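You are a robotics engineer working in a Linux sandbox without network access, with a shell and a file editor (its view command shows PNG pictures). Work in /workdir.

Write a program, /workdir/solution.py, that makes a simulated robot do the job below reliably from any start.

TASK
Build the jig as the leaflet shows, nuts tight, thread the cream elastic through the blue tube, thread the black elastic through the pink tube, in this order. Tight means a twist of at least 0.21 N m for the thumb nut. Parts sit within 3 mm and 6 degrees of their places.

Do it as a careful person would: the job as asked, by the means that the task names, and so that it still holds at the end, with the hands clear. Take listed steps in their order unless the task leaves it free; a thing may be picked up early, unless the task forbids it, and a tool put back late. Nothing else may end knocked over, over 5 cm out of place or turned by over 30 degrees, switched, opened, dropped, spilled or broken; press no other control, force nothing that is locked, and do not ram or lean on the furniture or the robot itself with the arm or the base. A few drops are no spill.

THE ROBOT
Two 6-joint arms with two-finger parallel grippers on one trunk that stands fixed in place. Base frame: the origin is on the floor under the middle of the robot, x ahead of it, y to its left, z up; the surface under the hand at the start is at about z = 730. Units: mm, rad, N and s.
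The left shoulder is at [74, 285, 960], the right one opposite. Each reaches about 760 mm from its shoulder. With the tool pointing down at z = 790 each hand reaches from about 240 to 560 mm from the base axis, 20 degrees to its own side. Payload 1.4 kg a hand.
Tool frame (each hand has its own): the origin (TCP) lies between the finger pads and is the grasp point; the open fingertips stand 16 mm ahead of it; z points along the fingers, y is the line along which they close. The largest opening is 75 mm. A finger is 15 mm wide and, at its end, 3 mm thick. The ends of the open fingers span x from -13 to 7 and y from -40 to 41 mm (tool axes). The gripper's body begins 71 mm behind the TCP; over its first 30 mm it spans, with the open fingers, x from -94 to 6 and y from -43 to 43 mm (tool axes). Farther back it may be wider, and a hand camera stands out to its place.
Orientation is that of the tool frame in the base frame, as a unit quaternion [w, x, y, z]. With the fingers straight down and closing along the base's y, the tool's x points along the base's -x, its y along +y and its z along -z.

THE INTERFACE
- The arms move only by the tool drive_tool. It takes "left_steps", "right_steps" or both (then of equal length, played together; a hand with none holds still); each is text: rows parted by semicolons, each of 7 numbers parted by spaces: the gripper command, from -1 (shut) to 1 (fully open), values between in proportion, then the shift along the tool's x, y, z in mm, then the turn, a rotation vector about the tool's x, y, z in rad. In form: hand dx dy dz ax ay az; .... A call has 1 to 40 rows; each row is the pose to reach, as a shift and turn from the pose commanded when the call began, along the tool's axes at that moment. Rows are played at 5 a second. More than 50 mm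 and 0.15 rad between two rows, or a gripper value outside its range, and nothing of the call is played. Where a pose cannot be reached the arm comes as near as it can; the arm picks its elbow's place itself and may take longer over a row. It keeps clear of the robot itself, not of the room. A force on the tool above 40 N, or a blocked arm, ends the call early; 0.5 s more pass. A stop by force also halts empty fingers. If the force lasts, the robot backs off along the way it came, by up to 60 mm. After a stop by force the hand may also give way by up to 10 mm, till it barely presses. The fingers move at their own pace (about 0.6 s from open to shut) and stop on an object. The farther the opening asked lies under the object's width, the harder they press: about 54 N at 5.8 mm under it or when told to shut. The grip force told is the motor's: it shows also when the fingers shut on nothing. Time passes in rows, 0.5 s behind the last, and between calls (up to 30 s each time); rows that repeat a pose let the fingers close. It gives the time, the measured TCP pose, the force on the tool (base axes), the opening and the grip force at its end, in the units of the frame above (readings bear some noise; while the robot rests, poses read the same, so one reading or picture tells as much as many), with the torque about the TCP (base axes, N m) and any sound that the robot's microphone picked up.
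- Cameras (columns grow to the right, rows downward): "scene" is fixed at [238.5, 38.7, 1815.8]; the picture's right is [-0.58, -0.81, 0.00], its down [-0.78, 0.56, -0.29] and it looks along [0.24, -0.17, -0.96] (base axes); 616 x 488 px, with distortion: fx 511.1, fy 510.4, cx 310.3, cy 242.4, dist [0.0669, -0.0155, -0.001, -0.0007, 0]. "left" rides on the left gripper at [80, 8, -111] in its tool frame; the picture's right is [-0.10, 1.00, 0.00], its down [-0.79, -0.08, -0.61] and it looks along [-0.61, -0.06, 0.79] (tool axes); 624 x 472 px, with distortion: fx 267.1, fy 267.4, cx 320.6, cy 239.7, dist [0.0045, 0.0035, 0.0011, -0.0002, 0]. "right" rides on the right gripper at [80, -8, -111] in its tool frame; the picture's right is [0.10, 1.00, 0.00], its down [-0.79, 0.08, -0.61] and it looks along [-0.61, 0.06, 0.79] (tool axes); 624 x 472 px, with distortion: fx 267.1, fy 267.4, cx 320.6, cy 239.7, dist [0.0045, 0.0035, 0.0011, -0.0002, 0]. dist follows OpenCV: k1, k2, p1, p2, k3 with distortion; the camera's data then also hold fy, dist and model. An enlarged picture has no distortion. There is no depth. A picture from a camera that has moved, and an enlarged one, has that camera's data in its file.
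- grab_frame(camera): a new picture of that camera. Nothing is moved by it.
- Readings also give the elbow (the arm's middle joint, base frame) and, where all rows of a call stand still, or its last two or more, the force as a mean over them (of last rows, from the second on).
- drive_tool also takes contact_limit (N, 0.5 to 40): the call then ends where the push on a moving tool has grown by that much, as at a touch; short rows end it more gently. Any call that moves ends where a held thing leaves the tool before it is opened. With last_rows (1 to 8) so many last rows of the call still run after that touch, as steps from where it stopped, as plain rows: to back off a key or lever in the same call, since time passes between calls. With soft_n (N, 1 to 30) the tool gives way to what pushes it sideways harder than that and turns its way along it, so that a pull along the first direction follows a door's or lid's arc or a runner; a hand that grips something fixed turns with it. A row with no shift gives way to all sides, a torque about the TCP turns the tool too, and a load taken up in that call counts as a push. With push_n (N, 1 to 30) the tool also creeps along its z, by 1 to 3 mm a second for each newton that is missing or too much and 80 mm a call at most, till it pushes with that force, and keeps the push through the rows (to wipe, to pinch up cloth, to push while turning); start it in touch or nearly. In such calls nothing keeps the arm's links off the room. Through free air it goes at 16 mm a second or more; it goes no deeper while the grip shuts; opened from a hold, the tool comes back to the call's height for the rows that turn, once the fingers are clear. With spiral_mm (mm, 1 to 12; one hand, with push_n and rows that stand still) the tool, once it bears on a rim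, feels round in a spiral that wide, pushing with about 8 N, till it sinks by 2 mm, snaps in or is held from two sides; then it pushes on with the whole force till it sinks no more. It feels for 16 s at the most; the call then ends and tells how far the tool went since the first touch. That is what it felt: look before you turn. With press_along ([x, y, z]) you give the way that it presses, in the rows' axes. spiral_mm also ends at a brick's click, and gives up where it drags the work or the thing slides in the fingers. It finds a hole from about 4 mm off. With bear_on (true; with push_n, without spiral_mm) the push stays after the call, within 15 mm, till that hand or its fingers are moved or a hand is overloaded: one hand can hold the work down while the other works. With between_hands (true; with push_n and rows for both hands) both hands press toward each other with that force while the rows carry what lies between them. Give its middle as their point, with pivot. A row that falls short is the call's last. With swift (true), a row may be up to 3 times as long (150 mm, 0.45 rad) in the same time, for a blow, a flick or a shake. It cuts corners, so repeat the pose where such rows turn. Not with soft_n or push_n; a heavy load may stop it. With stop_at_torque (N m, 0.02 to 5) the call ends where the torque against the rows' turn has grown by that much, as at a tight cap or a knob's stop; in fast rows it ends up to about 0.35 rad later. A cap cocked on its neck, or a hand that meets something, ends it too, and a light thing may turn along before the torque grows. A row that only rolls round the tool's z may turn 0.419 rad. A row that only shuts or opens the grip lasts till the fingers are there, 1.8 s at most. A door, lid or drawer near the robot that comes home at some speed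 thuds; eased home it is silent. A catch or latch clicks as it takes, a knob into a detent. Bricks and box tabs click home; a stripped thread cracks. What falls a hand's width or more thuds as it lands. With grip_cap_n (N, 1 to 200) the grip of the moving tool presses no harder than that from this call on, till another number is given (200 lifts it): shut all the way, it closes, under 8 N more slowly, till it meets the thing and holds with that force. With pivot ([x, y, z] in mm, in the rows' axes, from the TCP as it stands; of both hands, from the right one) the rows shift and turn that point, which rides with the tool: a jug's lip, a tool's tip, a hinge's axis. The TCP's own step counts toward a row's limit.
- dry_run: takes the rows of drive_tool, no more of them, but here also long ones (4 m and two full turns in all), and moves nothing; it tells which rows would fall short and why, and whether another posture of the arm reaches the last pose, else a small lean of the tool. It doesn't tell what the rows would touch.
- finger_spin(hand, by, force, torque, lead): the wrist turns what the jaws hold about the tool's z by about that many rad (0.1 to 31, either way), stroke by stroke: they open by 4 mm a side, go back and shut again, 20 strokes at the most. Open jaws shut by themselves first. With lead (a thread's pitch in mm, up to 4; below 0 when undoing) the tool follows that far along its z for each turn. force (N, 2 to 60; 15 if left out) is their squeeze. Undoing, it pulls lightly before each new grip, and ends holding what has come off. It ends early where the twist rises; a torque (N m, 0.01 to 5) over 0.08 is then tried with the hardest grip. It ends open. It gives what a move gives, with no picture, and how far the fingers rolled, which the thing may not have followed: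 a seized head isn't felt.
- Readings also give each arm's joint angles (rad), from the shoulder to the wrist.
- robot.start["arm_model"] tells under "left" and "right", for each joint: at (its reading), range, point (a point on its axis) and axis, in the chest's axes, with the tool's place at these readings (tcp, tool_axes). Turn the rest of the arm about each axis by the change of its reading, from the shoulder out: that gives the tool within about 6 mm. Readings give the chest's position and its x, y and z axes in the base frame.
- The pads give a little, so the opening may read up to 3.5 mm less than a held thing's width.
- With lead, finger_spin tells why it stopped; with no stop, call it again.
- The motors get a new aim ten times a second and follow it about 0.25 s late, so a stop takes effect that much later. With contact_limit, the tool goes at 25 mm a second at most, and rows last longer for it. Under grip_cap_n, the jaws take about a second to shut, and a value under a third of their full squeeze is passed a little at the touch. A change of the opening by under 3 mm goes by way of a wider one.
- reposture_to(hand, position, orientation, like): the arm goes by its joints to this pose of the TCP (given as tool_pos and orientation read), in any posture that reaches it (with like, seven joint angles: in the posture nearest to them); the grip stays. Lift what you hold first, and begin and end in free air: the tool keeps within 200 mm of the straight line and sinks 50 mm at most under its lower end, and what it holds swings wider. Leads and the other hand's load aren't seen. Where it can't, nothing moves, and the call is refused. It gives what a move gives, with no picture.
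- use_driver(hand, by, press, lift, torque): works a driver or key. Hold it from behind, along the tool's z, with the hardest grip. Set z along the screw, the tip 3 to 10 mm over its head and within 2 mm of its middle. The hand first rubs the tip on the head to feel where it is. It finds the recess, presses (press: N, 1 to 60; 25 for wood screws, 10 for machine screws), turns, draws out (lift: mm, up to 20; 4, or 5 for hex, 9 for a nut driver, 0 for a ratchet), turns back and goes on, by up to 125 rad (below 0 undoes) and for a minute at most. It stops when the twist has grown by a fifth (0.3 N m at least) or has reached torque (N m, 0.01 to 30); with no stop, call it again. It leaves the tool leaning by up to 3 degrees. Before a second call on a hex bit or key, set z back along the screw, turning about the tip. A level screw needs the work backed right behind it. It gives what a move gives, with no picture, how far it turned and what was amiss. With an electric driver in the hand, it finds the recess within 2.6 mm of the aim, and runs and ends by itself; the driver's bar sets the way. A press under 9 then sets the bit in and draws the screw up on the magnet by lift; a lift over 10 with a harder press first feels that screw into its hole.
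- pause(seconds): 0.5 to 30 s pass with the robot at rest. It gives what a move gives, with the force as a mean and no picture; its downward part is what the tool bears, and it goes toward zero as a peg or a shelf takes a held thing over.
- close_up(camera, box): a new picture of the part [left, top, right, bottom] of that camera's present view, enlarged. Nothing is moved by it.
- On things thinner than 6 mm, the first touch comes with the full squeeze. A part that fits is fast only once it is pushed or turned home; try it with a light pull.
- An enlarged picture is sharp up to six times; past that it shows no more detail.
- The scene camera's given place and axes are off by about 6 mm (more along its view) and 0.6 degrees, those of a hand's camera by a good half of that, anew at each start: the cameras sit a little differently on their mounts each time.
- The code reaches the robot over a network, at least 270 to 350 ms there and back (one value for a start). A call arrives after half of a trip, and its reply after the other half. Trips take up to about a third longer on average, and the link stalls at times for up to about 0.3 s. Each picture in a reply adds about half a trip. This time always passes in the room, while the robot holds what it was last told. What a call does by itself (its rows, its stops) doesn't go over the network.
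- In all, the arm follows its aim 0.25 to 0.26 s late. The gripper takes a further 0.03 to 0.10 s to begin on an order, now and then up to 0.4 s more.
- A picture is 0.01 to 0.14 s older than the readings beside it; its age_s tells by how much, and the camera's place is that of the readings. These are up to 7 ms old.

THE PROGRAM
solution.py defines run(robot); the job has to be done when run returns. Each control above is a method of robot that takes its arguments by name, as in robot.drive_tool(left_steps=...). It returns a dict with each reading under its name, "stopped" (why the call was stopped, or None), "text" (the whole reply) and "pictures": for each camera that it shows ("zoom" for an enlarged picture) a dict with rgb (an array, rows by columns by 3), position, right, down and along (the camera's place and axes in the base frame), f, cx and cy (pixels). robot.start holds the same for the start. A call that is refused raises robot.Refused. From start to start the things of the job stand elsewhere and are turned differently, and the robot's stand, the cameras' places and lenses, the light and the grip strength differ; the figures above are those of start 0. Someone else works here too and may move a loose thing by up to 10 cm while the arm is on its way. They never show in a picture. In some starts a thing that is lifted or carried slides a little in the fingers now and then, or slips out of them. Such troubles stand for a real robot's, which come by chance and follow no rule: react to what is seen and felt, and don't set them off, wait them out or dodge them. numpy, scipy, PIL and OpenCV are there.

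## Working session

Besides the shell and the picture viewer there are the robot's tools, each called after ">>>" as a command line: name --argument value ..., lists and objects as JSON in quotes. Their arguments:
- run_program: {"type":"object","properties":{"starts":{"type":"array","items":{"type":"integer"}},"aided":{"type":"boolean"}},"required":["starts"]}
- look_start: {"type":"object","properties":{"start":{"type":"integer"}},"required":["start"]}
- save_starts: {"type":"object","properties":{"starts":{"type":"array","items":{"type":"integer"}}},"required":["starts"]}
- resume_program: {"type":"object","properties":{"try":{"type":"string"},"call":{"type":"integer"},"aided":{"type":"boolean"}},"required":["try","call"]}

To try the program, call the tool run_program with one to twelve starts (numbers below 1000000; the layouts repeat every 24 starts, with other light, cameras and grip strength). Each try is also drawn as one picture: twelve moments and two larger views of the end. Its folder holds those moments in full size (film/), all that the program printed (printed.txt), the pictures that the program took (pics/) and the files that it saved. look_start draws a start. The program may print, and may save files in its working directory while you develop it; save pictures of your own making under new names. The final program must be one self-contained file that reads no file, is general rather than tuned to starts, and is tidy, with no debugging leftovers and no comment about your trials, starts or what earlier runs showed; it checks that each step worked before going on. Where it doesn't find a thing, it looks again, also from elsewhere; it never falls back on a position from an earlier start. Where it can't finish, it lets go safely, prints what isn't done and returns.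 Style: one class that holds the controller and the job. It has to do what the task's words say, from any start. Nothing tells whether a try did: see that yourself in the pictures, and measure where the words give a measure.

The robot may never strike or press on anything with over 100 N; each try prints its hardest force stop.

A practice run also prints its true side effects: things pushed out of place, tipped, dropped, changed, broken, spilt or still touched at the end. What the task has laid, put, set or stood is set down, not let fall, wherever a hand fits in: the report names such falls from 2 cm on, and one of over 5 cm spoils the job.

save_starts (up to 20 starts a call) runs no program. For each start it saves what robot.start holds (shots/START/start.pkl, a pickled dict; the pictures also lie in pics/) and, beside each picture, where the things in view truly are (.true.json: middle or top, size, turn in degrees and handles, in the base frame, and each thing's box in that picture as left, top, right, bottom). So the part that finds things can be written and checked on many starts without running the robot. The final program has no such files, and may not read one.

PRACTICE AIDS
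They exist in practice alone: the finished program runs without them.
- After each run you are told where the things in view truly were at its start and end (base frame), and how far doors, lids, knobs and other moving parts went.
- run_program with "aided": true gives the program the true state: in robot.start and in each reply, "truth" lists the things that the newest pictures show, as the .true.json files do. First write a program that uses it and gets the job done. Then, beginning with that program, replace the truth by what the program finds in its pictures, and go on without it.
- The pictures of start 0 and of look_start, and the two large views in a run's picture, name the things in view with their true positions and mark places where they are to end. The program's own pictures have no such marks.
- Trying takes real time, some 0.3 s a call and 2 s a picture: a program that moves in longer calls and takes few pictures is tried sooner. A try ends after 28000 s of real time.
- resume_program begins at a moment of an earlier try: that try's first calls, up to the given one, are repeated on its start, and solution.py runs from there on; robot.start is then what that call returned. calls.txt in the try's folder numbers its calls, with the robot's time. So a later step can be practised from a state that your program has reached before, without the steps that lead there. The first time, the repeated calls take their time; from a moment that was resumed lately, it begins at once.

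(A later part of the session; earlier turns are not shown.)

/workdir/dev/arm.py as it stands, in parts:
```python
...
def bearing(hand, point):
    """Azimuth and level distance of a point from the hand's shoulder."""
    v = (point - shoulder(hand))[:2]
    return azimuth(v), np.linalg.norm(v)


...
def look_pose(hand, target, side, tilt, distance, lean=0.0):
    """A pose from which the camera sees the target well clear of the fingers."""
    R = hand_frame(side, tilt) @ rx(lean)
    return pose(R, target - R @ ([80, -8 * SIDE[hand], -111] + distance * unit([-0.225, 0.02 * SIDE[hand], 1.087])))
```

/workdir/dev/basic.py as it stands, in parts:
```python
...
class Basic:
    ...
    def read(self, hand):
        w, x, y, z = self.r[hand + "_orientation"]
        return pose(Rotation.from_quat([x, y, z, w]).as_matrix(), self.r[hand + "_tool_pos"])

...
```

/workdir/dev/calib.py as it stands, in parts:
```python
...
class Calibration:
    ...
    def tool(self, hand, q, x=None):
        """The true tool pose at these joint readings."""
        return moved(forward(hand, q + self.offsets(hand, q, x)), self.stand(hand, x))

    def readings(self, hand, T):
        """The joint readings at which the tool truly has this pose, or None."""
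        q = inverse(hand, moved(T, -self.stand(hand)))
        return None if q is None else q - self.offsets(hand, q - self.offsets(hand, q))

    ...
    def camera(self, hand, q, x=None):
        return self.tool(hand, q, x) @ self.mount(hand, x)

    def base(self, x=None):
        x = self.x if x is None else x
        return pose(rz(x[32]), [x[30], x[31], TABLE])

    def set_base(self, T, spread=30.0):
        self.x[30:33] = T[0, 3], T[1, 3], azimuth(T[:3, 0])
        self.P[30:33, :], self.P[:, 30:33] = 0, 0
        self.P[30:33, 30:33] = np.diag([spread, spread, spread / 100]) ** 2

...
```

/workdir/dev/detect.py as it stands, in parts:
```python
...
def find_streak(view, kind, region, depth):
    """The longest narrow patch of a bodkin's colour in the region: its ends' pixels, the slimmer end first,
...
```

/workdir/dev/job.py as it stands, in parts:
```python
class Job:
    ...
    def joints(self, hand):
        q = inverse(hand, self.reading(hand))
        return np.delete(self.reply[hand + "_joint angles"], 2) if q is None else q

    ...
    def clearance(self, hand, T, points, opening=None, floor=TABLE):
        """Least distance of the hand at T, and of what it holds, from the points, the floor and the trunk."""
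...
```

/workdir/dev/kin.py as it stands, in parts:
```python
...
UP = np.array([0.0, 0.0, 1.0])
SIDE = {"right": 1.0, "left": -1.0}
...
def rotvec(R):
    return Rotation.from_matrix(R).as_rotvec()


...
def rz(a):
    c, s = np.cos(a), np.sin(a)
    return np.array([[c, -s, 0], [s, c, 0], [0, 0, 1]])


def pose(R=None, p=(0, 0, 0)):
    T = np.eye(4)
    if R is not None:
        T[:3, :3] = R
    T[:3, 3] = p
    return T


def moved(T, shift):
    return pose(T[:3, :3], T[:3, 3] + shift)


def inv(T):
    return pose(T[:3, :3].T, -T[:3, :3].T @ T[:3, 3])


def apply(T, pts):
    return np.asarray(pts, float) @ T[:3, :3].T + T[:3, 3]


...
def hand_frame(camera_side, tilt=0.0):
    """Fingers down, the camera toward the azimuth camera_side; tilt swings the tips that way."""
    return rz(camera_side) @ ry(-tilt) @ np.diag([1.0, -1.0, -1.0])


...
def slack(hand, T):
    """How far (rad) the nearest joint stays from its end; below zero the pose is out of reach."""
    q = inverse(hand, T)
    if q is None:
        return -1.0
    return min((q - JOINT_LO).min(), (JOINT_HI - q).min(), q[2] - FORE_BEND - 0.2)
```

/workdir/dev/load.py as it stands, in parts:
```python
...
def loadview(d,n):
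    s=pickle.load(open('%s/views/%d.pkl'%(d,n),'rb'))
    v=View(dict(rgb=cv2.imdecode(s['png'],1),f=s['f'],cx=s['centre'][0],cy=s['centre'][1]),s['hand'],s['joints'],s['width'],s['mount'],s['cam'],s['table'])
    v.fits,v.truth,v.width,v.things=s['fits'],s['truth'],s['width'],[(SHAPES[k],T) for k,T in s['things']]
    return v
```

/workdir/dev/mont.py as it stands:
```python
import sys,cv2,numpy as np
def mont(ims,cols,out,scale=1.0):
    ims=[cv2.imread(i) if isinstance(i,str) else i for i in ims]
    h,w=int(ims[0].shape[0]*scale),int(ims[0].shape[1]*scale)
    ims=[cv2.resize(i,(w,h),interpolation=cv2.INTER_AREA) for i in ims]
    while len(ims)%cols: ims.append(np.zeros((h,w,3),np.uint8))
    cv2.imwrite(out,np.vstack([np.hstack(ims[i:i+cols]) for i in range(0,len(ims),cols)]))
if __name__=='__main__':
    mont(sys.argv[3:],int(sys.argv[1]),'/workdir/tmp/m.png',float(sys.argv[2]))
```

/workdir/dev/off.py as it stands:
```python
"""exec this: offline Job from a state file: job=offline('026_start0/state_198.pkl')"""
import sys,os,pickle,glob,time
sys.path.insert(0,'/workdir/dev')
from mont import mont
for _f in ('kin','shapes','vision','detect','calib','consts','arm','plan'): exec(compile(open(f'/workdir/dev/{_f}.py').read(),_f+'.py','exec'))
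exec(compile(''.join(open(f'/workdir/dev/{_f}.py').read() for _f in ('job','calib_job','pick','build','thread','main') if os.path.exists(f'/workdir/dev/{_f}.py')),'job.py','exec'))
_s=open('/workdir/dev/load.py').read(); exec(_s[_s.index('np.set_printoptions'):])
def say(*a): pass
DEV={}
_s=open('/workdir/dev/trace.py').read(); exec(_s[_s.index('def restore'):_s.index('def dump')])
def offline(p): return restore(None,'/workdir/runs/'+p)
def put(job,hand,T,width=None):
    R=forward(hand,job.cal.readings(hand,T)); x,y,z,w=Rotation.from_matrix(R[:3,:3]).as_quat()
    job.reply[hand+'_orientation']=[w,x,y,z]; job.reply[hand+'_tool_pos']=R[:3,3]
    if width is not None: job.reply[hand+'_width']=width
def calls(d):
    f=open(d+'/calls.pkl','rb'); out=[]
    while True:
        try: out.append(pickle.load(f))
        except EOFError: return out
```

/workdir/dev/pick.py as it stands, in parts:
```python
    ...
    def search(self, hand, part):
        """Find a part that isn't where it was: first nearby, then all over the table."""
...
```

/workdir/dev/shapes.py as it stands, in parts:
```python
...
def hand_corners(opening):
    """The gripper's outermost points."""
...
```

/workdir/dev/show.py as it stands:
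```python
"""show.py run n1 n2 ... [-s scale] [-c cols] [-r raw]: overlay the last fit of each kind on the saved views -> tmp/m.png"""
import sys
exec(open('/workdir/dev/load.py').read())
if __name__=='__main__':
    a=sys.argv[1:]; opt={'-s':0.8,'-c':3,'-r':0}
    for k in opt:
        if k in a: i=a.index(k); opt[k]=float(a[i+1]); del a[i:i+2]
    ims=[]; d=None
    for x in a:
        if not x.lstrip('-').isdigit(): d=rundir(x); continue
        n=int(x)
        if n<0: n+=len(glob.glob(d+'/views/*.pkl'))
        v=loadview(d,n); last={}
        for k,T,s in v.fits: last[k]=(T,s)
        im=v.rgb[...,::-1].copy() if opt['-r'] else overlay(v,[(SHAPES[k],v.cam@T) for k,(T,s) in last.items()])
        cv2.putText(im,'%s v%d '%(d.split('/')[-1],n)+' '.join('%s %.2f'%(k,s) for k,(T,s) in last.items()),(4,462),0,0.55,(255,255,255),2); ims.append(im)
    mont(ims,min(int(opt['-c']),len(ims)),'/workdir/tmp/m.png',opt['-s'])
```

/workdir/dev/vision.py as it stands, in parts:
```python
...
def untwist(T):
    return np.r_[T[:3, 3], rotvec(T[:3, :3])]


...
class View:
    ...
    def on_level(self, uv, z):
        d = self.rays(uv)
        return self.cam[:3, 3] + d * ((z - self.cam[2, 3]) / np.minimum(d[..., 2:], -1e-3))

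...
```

View /workdir/runs/027_start1/film.png

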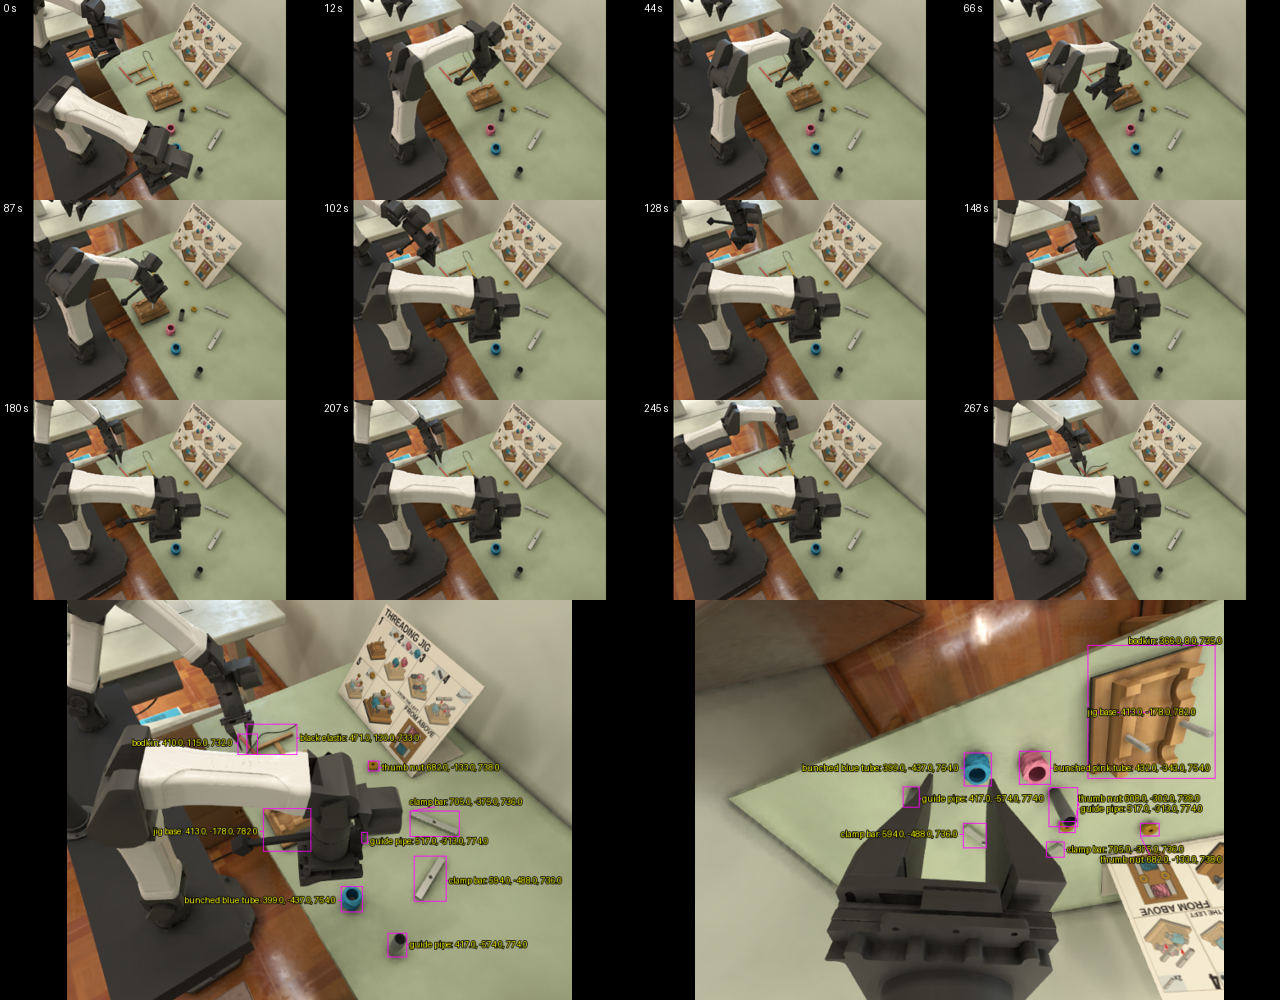

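```bash
cd /workdir; cat dev/kin.py | sed -n 60,120p; ls runs/027_start*/state*; cat > tmp/des.py <<'E'
exec(open('/workdir/dev/off.py').read())
import glob
def jac(job,fn):
    x=job.cal.x; T=fn(x); J=np.zeros((6,35))
    for i in range(35):
        U=fn(x+1e-4*np.eye(35)[i]); J[:3,i]=(U[:3,3]-T[:3,3])/1e-4; J[3:,i]=rotvec(U[:3,:3]@T[:3,:3].T)/1e-4
    return J
for s in range(6):
    f=sorted(glob.glob(f'/workdir/runs/027_start{s}/state_*.pkl'),key=lambda p:int(p.split('_')[-1][:-4]))[-1]
    job=offline(f.split('runs/')[1]); c=job.cal
    out=[]
    for p in ((300,150),(400,190),(500,130)):
        G=pose(hand_frame(np.pi/2,-0.68),[*p,746]); q=c.readings('left',G)
        J=jac(job,lambda x:c.tool('left',q,x)); out.append(np.sqrt(np.diag(J@c.P@J.T))[:3])
    print(s,*out, 'x',np.degrees(c.x[15:24]),c.x[24:27],c.x[33:], 'sd',np.degrees(np.sqrt(np.diag(c.P))[15:24]))
E
python3 tmp/des.py
```

```text
    return pose(T[:3, :3].T, -T[:3, :3].T @ T[:3, 3])


def apply(T, pts):
    return np.asarray(pts, float) @ T[:3, :3].T + T[:3, 3]


def wrap(a, period=2 * np.pi):
    return (a + period / 2) % period - period / 2


def azimuth(v):
    return np.arctan2(v[1], v[0])


def heading(a):
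    return np.array([np.cos(a), np.sin(a), 0.0])


def hand_frame(camera_side, tilt=0.0):
    """Fingers down, the camera toward the azimuth camera_side; tilt swings the tips that way."""
    return rz(camera_side) @ ry(-tilt) @ np.diag([1.0, -1.0, -1.0])


def shoulder(hand):
    return np.array([60.0, -300.0 * SIDE[hand], 960.0])


def forward(hand, q):
    s = SIDE[hand]
    fore, pitch = q[1] + q[2] - np.pi / 2 - FORE_BEND, q[1] + q[2] + q[3] - np.pi / 2
    out = 20 + UPPER * np.sin(q[1]) + FORE * np.cos(fore) + 74 * np.cos(pitch)
    high = UPPER * np.cos(q[1]) - FORE * np.sin(fore) - 74 * np.sin(pitch)
    yaw = rz(s * q[0])
    R = yaw @ ry(pitch) @ rz(-s * (q[4] - np.pi / 2)) @ rx(s * q[5]) @ TOOL_AT_ZERO
    return pose(R, shoulder(hand) + yaw @ [out, 0, high] + R @ WRIST_TO_TCP)


def inverse(hand, T):
    """Joint angles with the elbow up, or None beyond the arm's length; ranges aren't checked."""
    s = SIDE[hand]
    w = T[:3, 3] - T[:3, :3] @ WRIST_TO_TCP - shoulder(hand)
    yaw = np.arctan2(w[1], w[0])
    M = rz(-yaw) @ T[:3, :3] @ TOOL_AT_ZERO.T
    pitch, swing = np.arctan2(-M[2, 0], M[0, 0]), np.arcsin(np.clip(M[1, 0], -1, 1))
    roll = np.arctan2(-M[1, 2], M[1, 1])
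    out, high = np.hypot(w[0], w[1]) - 20 - 74 * np.cos(pitch), w[2] + 74 * np.sin(pitch)
    d = np.hypot(out, high)
    if not 60 < d < UPPER + FORE:
        return None
    q2 = np.arctan2(out, high) - np.arccos((UPPER ** 2 + d * d - FORE ** 2) / (2 * UPPER * d))
    q3 = np.arccos((d * d - UPPER ** 2 - FORE ** 2) / (2 * UPPER * FORE)) + FORE_BEND
    return np.array([s * yaw, q2, q3, pitch + np.pi / 2 - q2 - q3, np.pi / 2 - s * swing, s * roll])


def slack(hand, T):
    """How far (rad) the nearest joint stays from its end; below zero the pose is out of reach."""
    q = inverse(hand, T)
    if q is None:
        return -1.0
    return min((q - JOINT_LO).min(), (JOINT_HI - q).min(), q[2] - FORE_BEND - 0.2)
runs/027_start0/state_23.pkl
runs/027_start0/state_34.pkl
runs/027_start0/state_51.pkl
runs/027_start1/state_23.pkl
runs/027_start1/state_34.pkl
runs/027_start1/state_47.pkl
runs/027_start2/state_23.pkl
runs/027_start2/state_45.pkl
runs/027_start2/state_60.pkl
runs/027_start3/state_23.pkl
runs/027_start3/state_55.pkl
runs/027_start3/state_68.pkl
runs/027_start4/state_23.pkl
runs/027_start4/state_56.pkl
runs/027_start4/state_69.pkl
runs/027_start5/state_21.pkl
runs/027_start5/state_36.pkl
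0 [4.13 2.95 1.15] [4.24 3.3  1.4 ] [3.65 3.78 1.91] x [ 2.05 -0.46 -0.22 -2.69  0.97 -0.96  0.3  -0.04  0.02] [-5.21 -4.46  3.99] [-7.18 -2.7 ] sd [0.5  0.57 0.62 0.35 0.31 0.48 0.36 0.47 0.29]
1 [4.15 3.01 1.17] [4.28 3.35 1.44] [3.69 3.82 1.95] x [-1.65 -0.17  0.76  2.94  0.25  0.57  0.05  0.13  0.02] [-1.13  1.93  2.94] [4.18 0.39] sd [0.52 0.6  0.66 0.42 0.41 0.53 0.36 0.47 0.3 ]
2 [4.11 2.99 1.1 ] [4.23 3.33 1.31] [3.62 3.8  1.77] x [-0.36 -0.03  0.39  0.25 -1.69 -1.88  0.25  0.06  0.01] [3.58 1.66 2.02] [-1.   -1.18] sd [0.49 0.56 0.63 0.35 0.32 0.49 0.35 0.47 0.3 ]
3 [4.15 2.89 1.17] [4.27 3.31 1.42] [3.65 3.79 1.9 ] x [ 1.26  0.67  0.08  2.18  1.4  -1.22  0.15  0.04  0.03] [-1.01  2.81 -1.87] [-2.54 -5.4 ] sd [0.51 0.58 0.66 0.43 0.41 0.53 0.36 0.47 0.3 ]
4 [4.09 2.94 1.16] [4.25 3.29 1.48] [3.7  3.81 2.07] x [-1.83  1.   -0.08  3.72  1.8   0.82  0.04  0.05  0.03] [ 3.    1.63 -0.18] [ 7.07 -6.75] sd [0.53 0.59 0.61 0.42 0.4  0.54 0.38 0.47 0.3 ]
5 [4.21 2.76 1.09] [4.31 3.16 1.23] [3.64 3.63 1.57] x [ 0.56 -0.38  0.5  -0.38  0.98  0.67  0.32  0.05  0.04] [ 1.33  3.49 -3.26] [-2.17 -4.76] sd [0.48 0.54 0.64 0.36 0.33 0.49 0.35 0.47 0.3 ]
```

```bash
cd /workdir; cat dev/load.py | tail -22; cat > tmp/b1.py <<'E'
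exec(open('/workdir/dev/off.py').read())
import re
for s in range(6):
    d=f'/workdir/runs/027_start{s}'; L=open(d+'/log.txt').read().split('\n'); kind=None; cnt={}
    for l in L:
        m=re.search(r'take_bodkin (red|yellow)',l)
        if m: kind=m.group(1)
        if 'measure_bodkin left' in l: mode='m'
        if 'spot_bodkin left' in l: mode='s'
        if ' pinch left' in l: mode='p'
        m=re.search(r'look left v(\d+)',l)
        if m and kind and mode in 'mp':
            cnt[kind]=cnt.get(kind,0)+1
            if cnt[kind]>3: continue
            v=loadview(d,int(m.group(1))); tr=pickle.load(open(d+'/views/%s.pkl'%m.group(1),'rb'))['truth']
            st=find_streak(v,kind,np.ones(v.own.shape,bool),240 if mode=='m' else 200)
            if st is None: print(s,kind,m.group(1),None); continue
            e=v.on_level(st[0],732.5); mid=e.mean(0)
            b=min([t for t in tr if t['name']=='bodkin'],key=lambda t:np.linalg.norm(np.array(t['centre'])[:2]-mid[:2]))
            print(s,kind,m.group(1),mode,'cam',v.cam[:3,3].round(),'len %.1f'%np.linalg.norm(e[0]-e[1]),'mid-true',(mid-b['centre'])[:2].round(1),'z',b['centre'][2],b['tilt'],'q',v.joints.round(2))
E
python3 tmp/b1.py
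```

```text
    _s=pickle.load(open('/workdir/shots/%s/start.pkl'%d.split('start')[-1],'rb'))
    return {h:inv(rd(_s,h))@camera_pose(_s['pictures'][h]) for h in SIDE}
def loadcal(d):
    cal=Calibration(mounts(d)); cal.x,cal.P=pickle.load(open(d+'/cal.pkl','rb')); return cal
def mkview(s,cal,table=None):
    h=s['cam']; q=inverse(h,camera_pose(s['pic'])@inv(cal.given[h]))
    return View(s['pic'],h,q,s['read'][h+'_width'],cal.mount(h),cal.camera(h,q),table)
def overlay(v,items,own=True):
    im=v.rgb[...,::-1].copy()
    if own: cv2.drawContours(im,cv2.findContours(v.own,cv2.RETR_LIST,cv2.CHAIN_APPROX_NONE)[0],-1,(255,0,255),1)
    for sh,T in items:
        for u in visible_edges(v,sh,T)[1]: cv2.circle(im,tuple((u*16).astype(int)),12,(0,0,255) if sh.colour=='yellow' else (0,255,255),-1,cv2.LINE_AA,4)
    return im
def truthT(t): return pose(rz(np.radians(t['yaw'])),[*t['centre'][:2],730 if t['name']=='jig base' else t['centre'][2]])
def rundir(x):
    if x.startswith('s'): return sorted(glob.glob('/workdir/runs/*_start%s'%x[1:])+glob.glob('/workdir/runs/*_start%s_*'%x[1:]))[-1]
    return sorted(glob.glob('/workdir/runs/'+x[1:]+'*'))[-1]
def loadview(d,n):
    s=pickle.load(open('%s/views/%d.pkl'%(d,n),'rb'))
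    v=View(dict(rgb=cv2.imdecode(s['png'],1),f=s['f'],cx=s['centre'][0],cy=s['centre'][1]),s['hand'],s['joints'],s['width'],s['mount'],s['cam'],s['table'])
    v.fits,v.truth,v.width,v.things=s['fits'],s['truth'],s['width'],[(SHAPES[k],T) for k,T in s['things']]
    return v
0 red 24 m cam [174. 122. 925.] len 151.6 mid-true [ 1.1 -8.7] z 732.0 0 q [0.81 0.09 2.25 0.44 1.69 0.33]
0 red 25 m cam [280.  67. 971.] len 153.1 mid-true [-2.8 -5.5] z 732.0 0 q [0.68 0.77 1.27 1.23 1.54 0.25]
0 red 26 p cam [335. 147. 895.] len 151.8 mid-true [ -1.8 -10.6] z 732.0 0 q [ 0.8   0.55  1.95  0.7   1.55 -1.07]
0 yellow 48 m cam [301.  98. 908.] len 153.2 mid-true [  2.2 -11.2] z 732.0 0 q [0.64 0.55 1.71 0.62 2.05 0.31]
0 yellow 49 m cam [381. 111. 960.] len 152.5 mid-true [ -0.  -10.8] z 732.0 0 q [0.34 0.77 1.19 1.07 1.65 0.58]
0 yellow 50 p cam [435. 315. 825.] len 153.1 mid-true [  0.6 -10.4] z 732.0 0 q [ 0.07  0.64  1.84  0.52  0.92 -1.23]
1 red 22 m cam [244. 112. 910.] len 148.3 mid-true [-5.7 10.2] z 732.0 0 q [0.83 0.39 1.94 0.48 2.07 0.35]
1 red 23 m cam [319. 120. 954.] len 149.9 mid-true [-8.6 12.1] z 732.0 0 q [0.47 0.54 1.58 0.81 1.67 0.57]
1 red 24 p cam [391. 319. 823.] len 111.3 mid-true [-9.5 33.3] z 732.0 0 q [ 0.17  0.46  2.14  0.29  0.94 -1.27]
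1 yellow 46 m cam [391. 106. 912.] len 151.6 mid-true [-4.9 17.3] z 732.0 0 q [ 0.67  0.72  1.41  0.48  1.93 -0.09]
1 yellow 47 m cam [463.  82. 959.] len 151.3 mid-true [-3.2 10.2] z 732.0 0 q [ 0.75  1.18  0.57  1.14  1.94 -0.67]
1 yellow 48 p cam [597. 270. 818.] len 151.9 mid-true [-3.6 16.8] z 732.0 0 q [ 0.2   1.24  0.68  1.12  0.89 -1.53]
2 red 24 m cam [183. 161. 880.] len 150.8 mid-true [-3.2 -1.3] z 732.0 0 q [ 0.74 -0.07  2.55  0.    1.89  0.41]
2 red 25 m cam [279. 135. 955.] len 150.3 mid-true [-4.9 -0. ] z 732.0 0 q [0.56 0.46 1.7  0.8  1.65 0.32]
2 red 26 p cam [427. 296. 822.] len 152.9 mid-true [-6.2  1. ] z 732.0 0 q [ 0.19  0.56  1.96  0.66  0.94 -1.63]
2 yellow 31 m cam [307.  66. 909.] len 162.7 mid-true [ 6.5 -7.3] z 743.0 8 q [0.77 0.66 1.51 0.64 2.09 0.31]
2 yellow 32 m cam [376.  68. 969.] len 156.2 mid-true [-1.5 -4.4] z 743.0 8 q [0.49 0.89 0.92 1.16 1.71 0.61]
2 yellow 33 p cam [460. 277. 799.] len 276.0 mid-true [ -2.2 -59.5] z 743.0 8 q [ 0.19  0.69  1.79  0.4   0.84 -1.18]
3 red 24 m cam [215.  88. 915.] len 151.3 mid-true [-16.1  -7.8] z 732.0 0 q [0.9  0.37 1.95 0.48 2.05 0.35]
3 red 25 m cam [290.  86. 962.] len 148.6 mid-true [-18.7  -6.5] z 732.0 0 q [0.55 0.53 1.57 0.83 1.65 0.58]
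3 red 26 p cam [408. 273. 826.] len 149.6 mid-true [-17.6  -3.2] z 732.0 0 q [ 0.23  0.51  2.04  0.45  0.89 -1.39]
3 yellow 31 m cam [399.  15. 888.] len 147.3 mid-true [-21.5 -10.2] z 732.0 0 q [0.55 0.77 1.3  0.65 2.15 1.  ]
3 yellow 32 m cam [468.  83. 945.] len 147.3 mid-true [-20.4 -10.9] z 732.0 0 q [0.18 0.62 1.66 0.43 1.5  1.67]
3 yellow 33 p cam [479. 269. 832.] len 143.7 mid-true [-22.5  -0.6] z 732.0 0 q [ 0.17  0.75  1.61  0.23  1.07 -0.69]
4 red 25 m cam [169. 149. 910.] len 160.6 mid-true [7.1 4.4] z 740.0 6 q [0.92 0.1  2.3  0.43 2.07 0.43]
4 red 26 m cam [297. 164. 984.] len 153.9 mid-true [-7.9  5.8] z 740.0 6 q [0.36 0.5  1.65 0.99 1.5  0.44]
4 red 27 p cam [318. 368. 816.] len 210.7 mid-true [ -6.5 -24.9] z 740.0 6 q [-0.05  0.24  2.45  0.36  0.78 -1.59]
4 yellow 49 m cam [296. 142. 880.] len 148.5 mid-true [-5.7 15.6] z 732.0 0 q [ 0.55  0.25  2.19 -0.03  1.8   0.31]
4 yellow 50 m cam [395. 131. 959.] len 149.3 mid-true [-3.7 14.2] z 732.0 0 q [0.43 0.81 1.1  0.98 1.59 0.27]
4 yellow 51 p cam [499. 316. 817.] len 152.5 mid-true [-2.9 19.3] z 732.0 0 q [ 0.13  0.77  1.59  0.64  0.87 -1.47]
5 red 20 m cam [164.  75. 886.] len 151.2 mid-true [-0.6 -6. ] z 732.0 0 q [0.95 0.13 2.32 0.19 2.05 0.7 ]
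5 red 21 m cam [273.  59. 961.] len 150.5 mid-true [-3.8 -3.5] z 732.0 0 q [0.66 0.58 1.51 0.89 1.65 0.55]
5 red 22 p cam [367. 244. 826.] len 149.8 mid-true [-3.4 -1.5] z 732.0 0 q [ 0.37  0.43  2.2   0.22  0.95 -1.09]
5 yellow 27 m cam [325.  33. 916.] len 151.8 mid-true [-3.5 -6.1] z 732.0 0 q [0.78 0.8  1.27 0.75 2.03 0.24]
5 yellow 28 m cam [478.  -3. 981.] len 152.3 mid-true [-4.  -6.4] z 732.0 0 q [ 0.87  1.05  0.87  1.24  1.91 -1.49]
5 yellow 29 p cam [503. 230. 821.] len 152.0 mid-true [-4. -2.] z 732.0 0 q [ 0.28  0.85  1.46  0.59  0.92 -1.18]
```

```bash
cd /workdir; cat > tmp/des.py <<'E'
exec(open('/workdir/dev/off.py').read())
import glob
job=offline('027_start1/state_34.pkl'); c=job.cal; h='left'
def jac(fn):
    x=c.x; J=[]
    r=fn(x)
    for i in range(35): J.append((fn(x+1e-4*np.eye(35)[i])-r)/1e-4)
    return np.array(J).T
def pick(B):
    c.set_base(B,0.5); target=B[:3,3]+35*UP; cands=[]
    for side in range(100,261,20):
      for tilt in (-65,-55,-45,-35,-20,-5):
        for lean in (-0.7,-0.35,0,0.35,0.7):
          for dist in (300,380,460,540):
            T=look_pose(h,target,bearing(h,target)[0]+SIDE[h]*np.radians(side),np.radians(tilt),dist,SIDE[h]*lean)
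            if job.slack(h,T)<0.12 or job.clearance(h,T,np.zeros((1,3)))<39 or apply(T,hand_corners(0))[:,2].min()<800: continue
            q=c.readings(h,T); seen=inv(c.camera(h,q))@c.base()
            J=jac(lambda x:untwist(inv(seen)@inv(c.camera(h,q,x))@c.base(x)))
            N=np.diag(np.r_[[0.5*(dist/300)**2]*3,[0.002*dist/300]*3]**2); sp=J[:,15:21]*c.PLAY
            cands.append(((side,tilt,lean,dist),J,N+sp@sp.T,T,q))
    return cands
cands=pick(pose(rz(1.7),[420,-170,730])); print(len(cands))
# criteria
Js=[]
for p in ((300,70),(400,110),(520,70)):
    P0=np.r_[p,732.5]; G=pose(hand_frame(np.pi/2,-0.68),[p[0],p[1]+65,746]); qg=c.readings(h,G)
    hit=[]
    for T in (look_pose(h,P0,bearing(h,P0)[0]+np.pi,-0.6,240),look_pose(h,P0,bearing(h,P0)[0]+np.pi,0,240),moved(G,42*UP)):
        q=c.readings(h,T); loc=apply(inv(c.camera(h,q)),P0)
        Js.append(jac(lambda x:apply(inv(c.tool(h,qg,x)),apply(c.camera(h,q,x),loc))))
    Js.append(jac(lambda x:c.tool(h,qg,x)[2:3,3])*2)
Js=np.vstack(Js)
P=c.P.copy()
J=np.zeros((3,35)); J[:,24:27]=np.eye(3); P=P-P@J.T@np.linalg.solve(J@P@J.T+0.5*np.eye(3),J@P)
def upd(P,k): return P-P@k[1].T@np.linalg.solve(k[1]@P@k[1].T+k[2],k[1]@P)
cr=lambda P:np.sqrt(np.trace(Js@P@Js.T)/12)
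for i in range(9):
    k=min(cands,key=lambda k:cr(upd(P,k))); P=upd(P,k); cands=[a for a in cands if a is not k]; print(k[0],k[3][:3,3].round(),k[4].round(2),'%.2f'%cr(P))
j2=offline('027_start1/state_47.pkl'); print('now',cr(j2.cal.P))
E
python3 tmp/des.py
```

```text
255Traceback (most recent call last):
  File "/workdir/tmp/des.py", line 29, in <module>
    q=c.readings(h,T); loc=apply(inv(c.camera(h,q)),P0)
                                     ~~~~~~~~^^^^^
  File "calib.py", line 45, in camera
  File "calib.py", line 33, in tool
    P=c.P.copy()
    
  File "calib.py", line 24, in offsets
    Js=[]
    
TypeError: 'NoneType' object is not subscriptable
```

```bash
cd /workdir; sed -i 's/        q=c.readings(h,T); loc=/        q=c.readings(h,T)\n        if q is None: continue\n        loc=/' tmp/des.py; python3 tmp/des.py; sed -n 1,58p dev/kin.py | grep -v '^$' | head -30
```

```text
255
(140, -20, -0.35, 300) [ 393. -102.  934.] [0.8  0.71 1.09 0.86 1.46 0.55] 3.17
(240, -55, 0.7, 540) [280. 191. 925.] [-0.03 -0.61  2.76  0.35  0.58 -1.26] 2.43
(100, -35, -0.35, 300) [ 318. -155.  917.] [1.16 0.69 1.21 0.86 2.17 1.42] 2.10
(240, -65, 0, 300) [478. -24. 860.] [ 0.41  1.12  0.81  1.18  0.44 -1.54] 1.86
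(200, -65, 0.35, 300) [314. -50. 855.] [ 0.99  0.33  2.54 -0.89  1.67 -0.11] 1.72
(240, -5, 0.7, 300) [ 307. -131.  904.] [ 1.26  0.58  1.57  0.44  2.03 -0.81] 1.61
(120, -20, -0.7, 460) [ 291.   34. 1004.] [ 0.64 -0.2   2.11  0.51  1.29  0.75] 1.54
(240, -65, 0.7, 460) [311. 136. 863.] [ 0.17 -0.    2.93 -0.76  0.62 -0.8 ] 1.46
(140, -5, -0.7, 300) [452. -59. 908.] [0.53 1.   0.8  1.02 0.94 0.39] 1.40
now 2.3263857480558214
import copy
import numpy as np
import cv2
from scipy.optimize import least_squares
from scipy.spatial import cKDTree
from scipy.spatial.transform import Rotation
TABLE = 730.0
UP = np.array([0.0, 0.0, 1.0])
SIDE = {"right": 1.0, "left": -1.0}
JOINT_LO = np.array([-2.583, -1.535, 0.035, -1.535, 0.035, -2.059])
JOINT_HI = np.array([3.019, 2.059, 3.054, 1.535, 3.106, 2.059])
TOOL_AT_ZERO = np.array([[0.0, 0.0, 1.0], [0.0, 1.0, 0.0], [-1.0, 0.0, 0.0]])
UPPER, FORE, FORE_BEND = 264.0, np.hypot(245.0, 60.0), np.arctan2(60.0, 245.0)
WRIST_TO_TCP = np.array([44.0, 0.0, 166.3])
def unit(v):
    v = np.asarray(v, float)
    return v / np.linalg.norm(v)
def rot(v):
    return cv2.Rodrigues(np.asarray(v, float))[0]
def rotvec(R):
    return Rotation.from_matrix(R).as_rotvec()
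def rx(a):
    c, s = np.cos(a), np.sin(a)
    return np.array([[1, 0, 0], [0, c, -s], [0, s, c]])
def ry(a):
    c, s = np.cos(a), np.sin(a)
    return np.array([[c, 0, s], [0, 1, 0], [-s, 0, c]])
def rz(a):
    c, s = np.cos(a), np.sin(a)
    return np.array([[c, -s, 0], [s, c, 0], [0, 0, 1]])
```

```bash
cd /workdir; python3 dev/show.py r027_start1 22 23 24 r027_start2 31 32 33 -s 0.65 -c 3; python3 - <<'E'
import json,glob
for s in range(12):
    f=glob.glob(f'/workdir/shots/{s}/pics/*scene*.true.json')
    if not f: continue
    t=json.load(open(f[0])); t=t if isinstance(t,list) else t.get('things',t)
    print(s,[(x['name'][:5],x['centre'],x.get('size'),x.get('tilt')) for x in t if 'elastic' in x['name'] or 'bodkin' in x['name']])
E
grep -n "HAND\b\|def hand_corners\|def hand_distance" dev/shapes.py; sed -n '/^HAND/,$p' dev/shapes.py | head -40
```

```text
0 [('cream', [367.0, 186.0, 732.0], None, None), ('black', [459.0, 275.0, 731.0], None, None), ('bodki', [303.0, 64.0, 732.0], [150.0, 8.0, 5.0], 0), ('bodki', [461.0, 136.0, 732.0], [150.0, 8.0, 5.0], 0)]
1 [('cream', [421.0, 253.0, 732.0], None, None), ('black', [600.0, 189.0, 732.0], None, None), ('bodki', [410.0, 115.0, 732.0], [150.0, 8.0, 5.0], 0), ('bodki', [559.0, 56.0, 732.0], [150.0, 8.0, 5.0], 0)]
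2 [('cream', [427.0, 233.0, 730.0], None, None), ('black', [484.0, 213.0, 732.0], None, None), ('bodki', [372.0, 106.0, 732.0], [150.0, 8.0, 5.0], 0), ('bodki', [474.0, 75.0, 743.0], [150.0, 8.0, 5.0], 8)]
3 [('cream', [431.0, 220.0, 732.0], None, None), ('black', [536.0, 233.0, 732.0], None, None), ('bodki', [395.0, 86.0, 732.0], [150.0, 8.0, 5.0], 0), ('bodki', [590.0, 106.0, 732.0], [150.0, 8.0, 5.0], 0)]
4 [('cream', [347.0, 293.0, 726.0], None, None), ('black', [518.0, 236.0, 732.0], None, None), ('bodki', [334.0, 157.0, 740.0], [150.0, 8.0, 5.0], 6), ('bodki', [491.0, 99.0, 732.0], [150.0, 8.0, 5.0], 0)]
5 [('cream', [385.0, 185.0, 732.0], None, None), ('black', [514.0, 168.0, 732.0], None, None), ('bodki', [367.0, 47.0, 732.0], [150.0, 8.0, 5.0], 0), ('bodki', [501.0, 30.0, 732.0], [150.0, 8.0, 5.0], 0)]
6 [('cream', [576.0, 260.0, 663.0], None, None), ('black', [547.0, 167.0, 733.0], None, None), ('bodki', [529.0, 30.0, 744.0], [150.0, 8.0, 5.0], 0), ('bodki', [566.0, 134.0, 735.0], [150.0, 8.0, 5.0], 21)]
7 [('cream', [397.0, 180.0, 732.0], None, None), ('black', [595.0, 190.0, 732.0], None, None), ('bodki', [347.0, 51.0, 732.0], [150.0, 8.0, 5.0], 0), ('bodki', [532.0, 67.0, 732.0], [150.0, 8.0, 5.0], 0)]
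8 [('cream', [478.0, 211.0, 732.0], None, None), ('black', [649.0, 171.0, 732.0], None, None), ('bodki', [410.0, 90.0, 732.0], [150.0, 8.0, 5.0], 0)]
9 [('cream', [432.0, 257.0, 732.0], None, None), ('black', [533.0, 224.0, 732.0], None, None), ('bodki', [434.0, 119.0, 743.0], [150.0, 8.0, 5.0], 8), ('bodki', [565.0, 88.0, 732.0], [150.0, 8.0, 5.0], 0)]
10 [('cream', [406.0, 227.0, 732.0], None, None), ('black', [462.0, 290.0, 728.0], None, None), ('bodki', [358.0, 96.0, 732.0], [150.0, 8.0, 5.0], 0), ('bodki', [471.0, 153.0, 740.0], [150.0, 8.0, 5.0], 6)]
11 [('cream', [451.0, 217.0, 733.0], None, None), ('black', [605.0, 254.0, 732.0], None, None), ('bodki', [436.0, 80.0, 744.0], [150.0, 8.0, 5.0], 0), ('bodki', [553.0, 127.0, 732.0], [150.0, 8.0, 5.0], 0)]
186:HAND = Shape([box((-94, -45, -92), (7, 45, -60)), rod(31, -140, -88, -44), rod(45, -205, -135, -44),
190:def hand_distance(points, opening):
197:    return np.minimum(np.linalg.norm(np.maximum(d, 0), axis=1) + np.minimum(d.max(1), 0), HAND.distance(points))
200:def hand_corners(opening):
HAND = Shape([box((-94, -45, -92), (7, 45, -60)), rod(31, -140, -88, -44), rod(45, -205, -135, -44),
              box((-20, -15, -130), (80, 15, -118)), box((73, -20, -135), (101, 20, -107))])


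def hand_distance(points, opening):
    """Signed distance from the gripper and its camera, for points in the tool's frame."""
    x, y, z = points.T
    back, thick = (np.interp(-z, -FINGER[:, 0], FINGER[:, i]) for i in (1, 2))
    out = np.abs(y) - opening / 2
    d = np.stack([np.maximum(x - 7, 0.7 * (back - x)), np.maximum(-out, 0.93 * (out - thick)),
                  np.maximum(z - 16, -65 - z)], 1)
    return np.minimum(np.linalg.norm(np.maximum(d, 0), axis=1) + np.minimum(d.max(1), 0), HAND.distance(points))


def hand_corners(opening):
    """The gripper's outermost points."""
    fingers = [(x, s * (opening / 2 + y), z) for z, back, thick in FINGER
               for x in (back, 7) for y in (0, thick) for s in (-1, 1)]
    body = [(x, y, z) for x in (-94, 7) for y in (-45, 45) for z in (-60, -92)]
    wrist = [(x, y, z) for x in (-80, -8) for y in (-36, 36) for z in (-135, -205)]
    camera = [(87 + x, y, z - 121) for x, z in ((15, 2), (-2, 15), (2, -15), (-15, -2)) for y in (-20, 20)]
    return np.array(fingers + body + wrist + camera)


def gripper_hulls(opening):
    """Convex pieces of the gripper that its own camera sees."""
    pieces = [[(x, y, z) for x in (-94, 8) for y in (-45, 45) for z in (-62, -92)],
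              [(x, y, z) for x in (-74, -10) for y in (-32, 32) for z in (-85, -135)]]
    for s in (-1, 1):
        for pair in zip(FINGER, FINGER[1:]):
            pieces.append([(x, s * (opening / 2 + y), z) for z, back, thick in pair
                           for x in (back, 7) for y in (0, thick)])
    return [np.array(p, float) for p in pieces]
```

View /workdir/tmp/m.png

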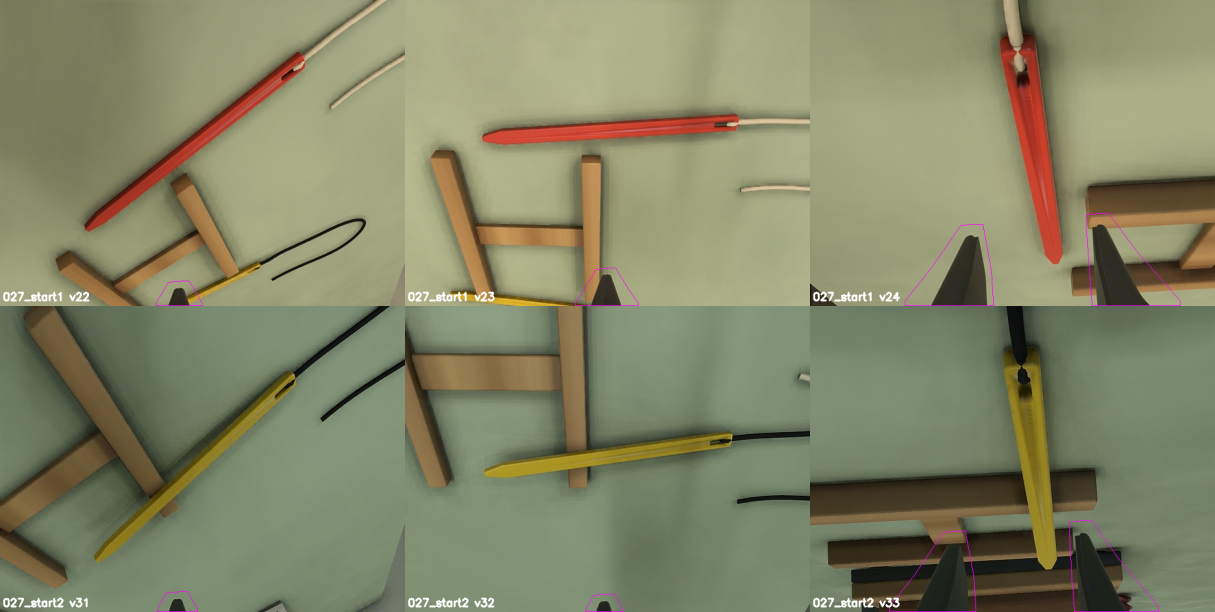

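```bash
cd /workdir; ls shots/6/pics; python3 - <<'E'
import cv2,glob,sys
sys.path.insert(0,'dev')
from mont import mont
ims=[cv2.imread(glob.glob(f'shots/{s}/pics/*left.png')[0]) for s in (6,8,9,10,11,7)]
mont(ims,3,'tmp/m.png',0.7)
E
```

```text
000_left.json
000_left.png
000_left.true.json
000_right.json
000_right.png
000_right.true.json
000_scene.json
000_scene.png
000_scene.true.json
```

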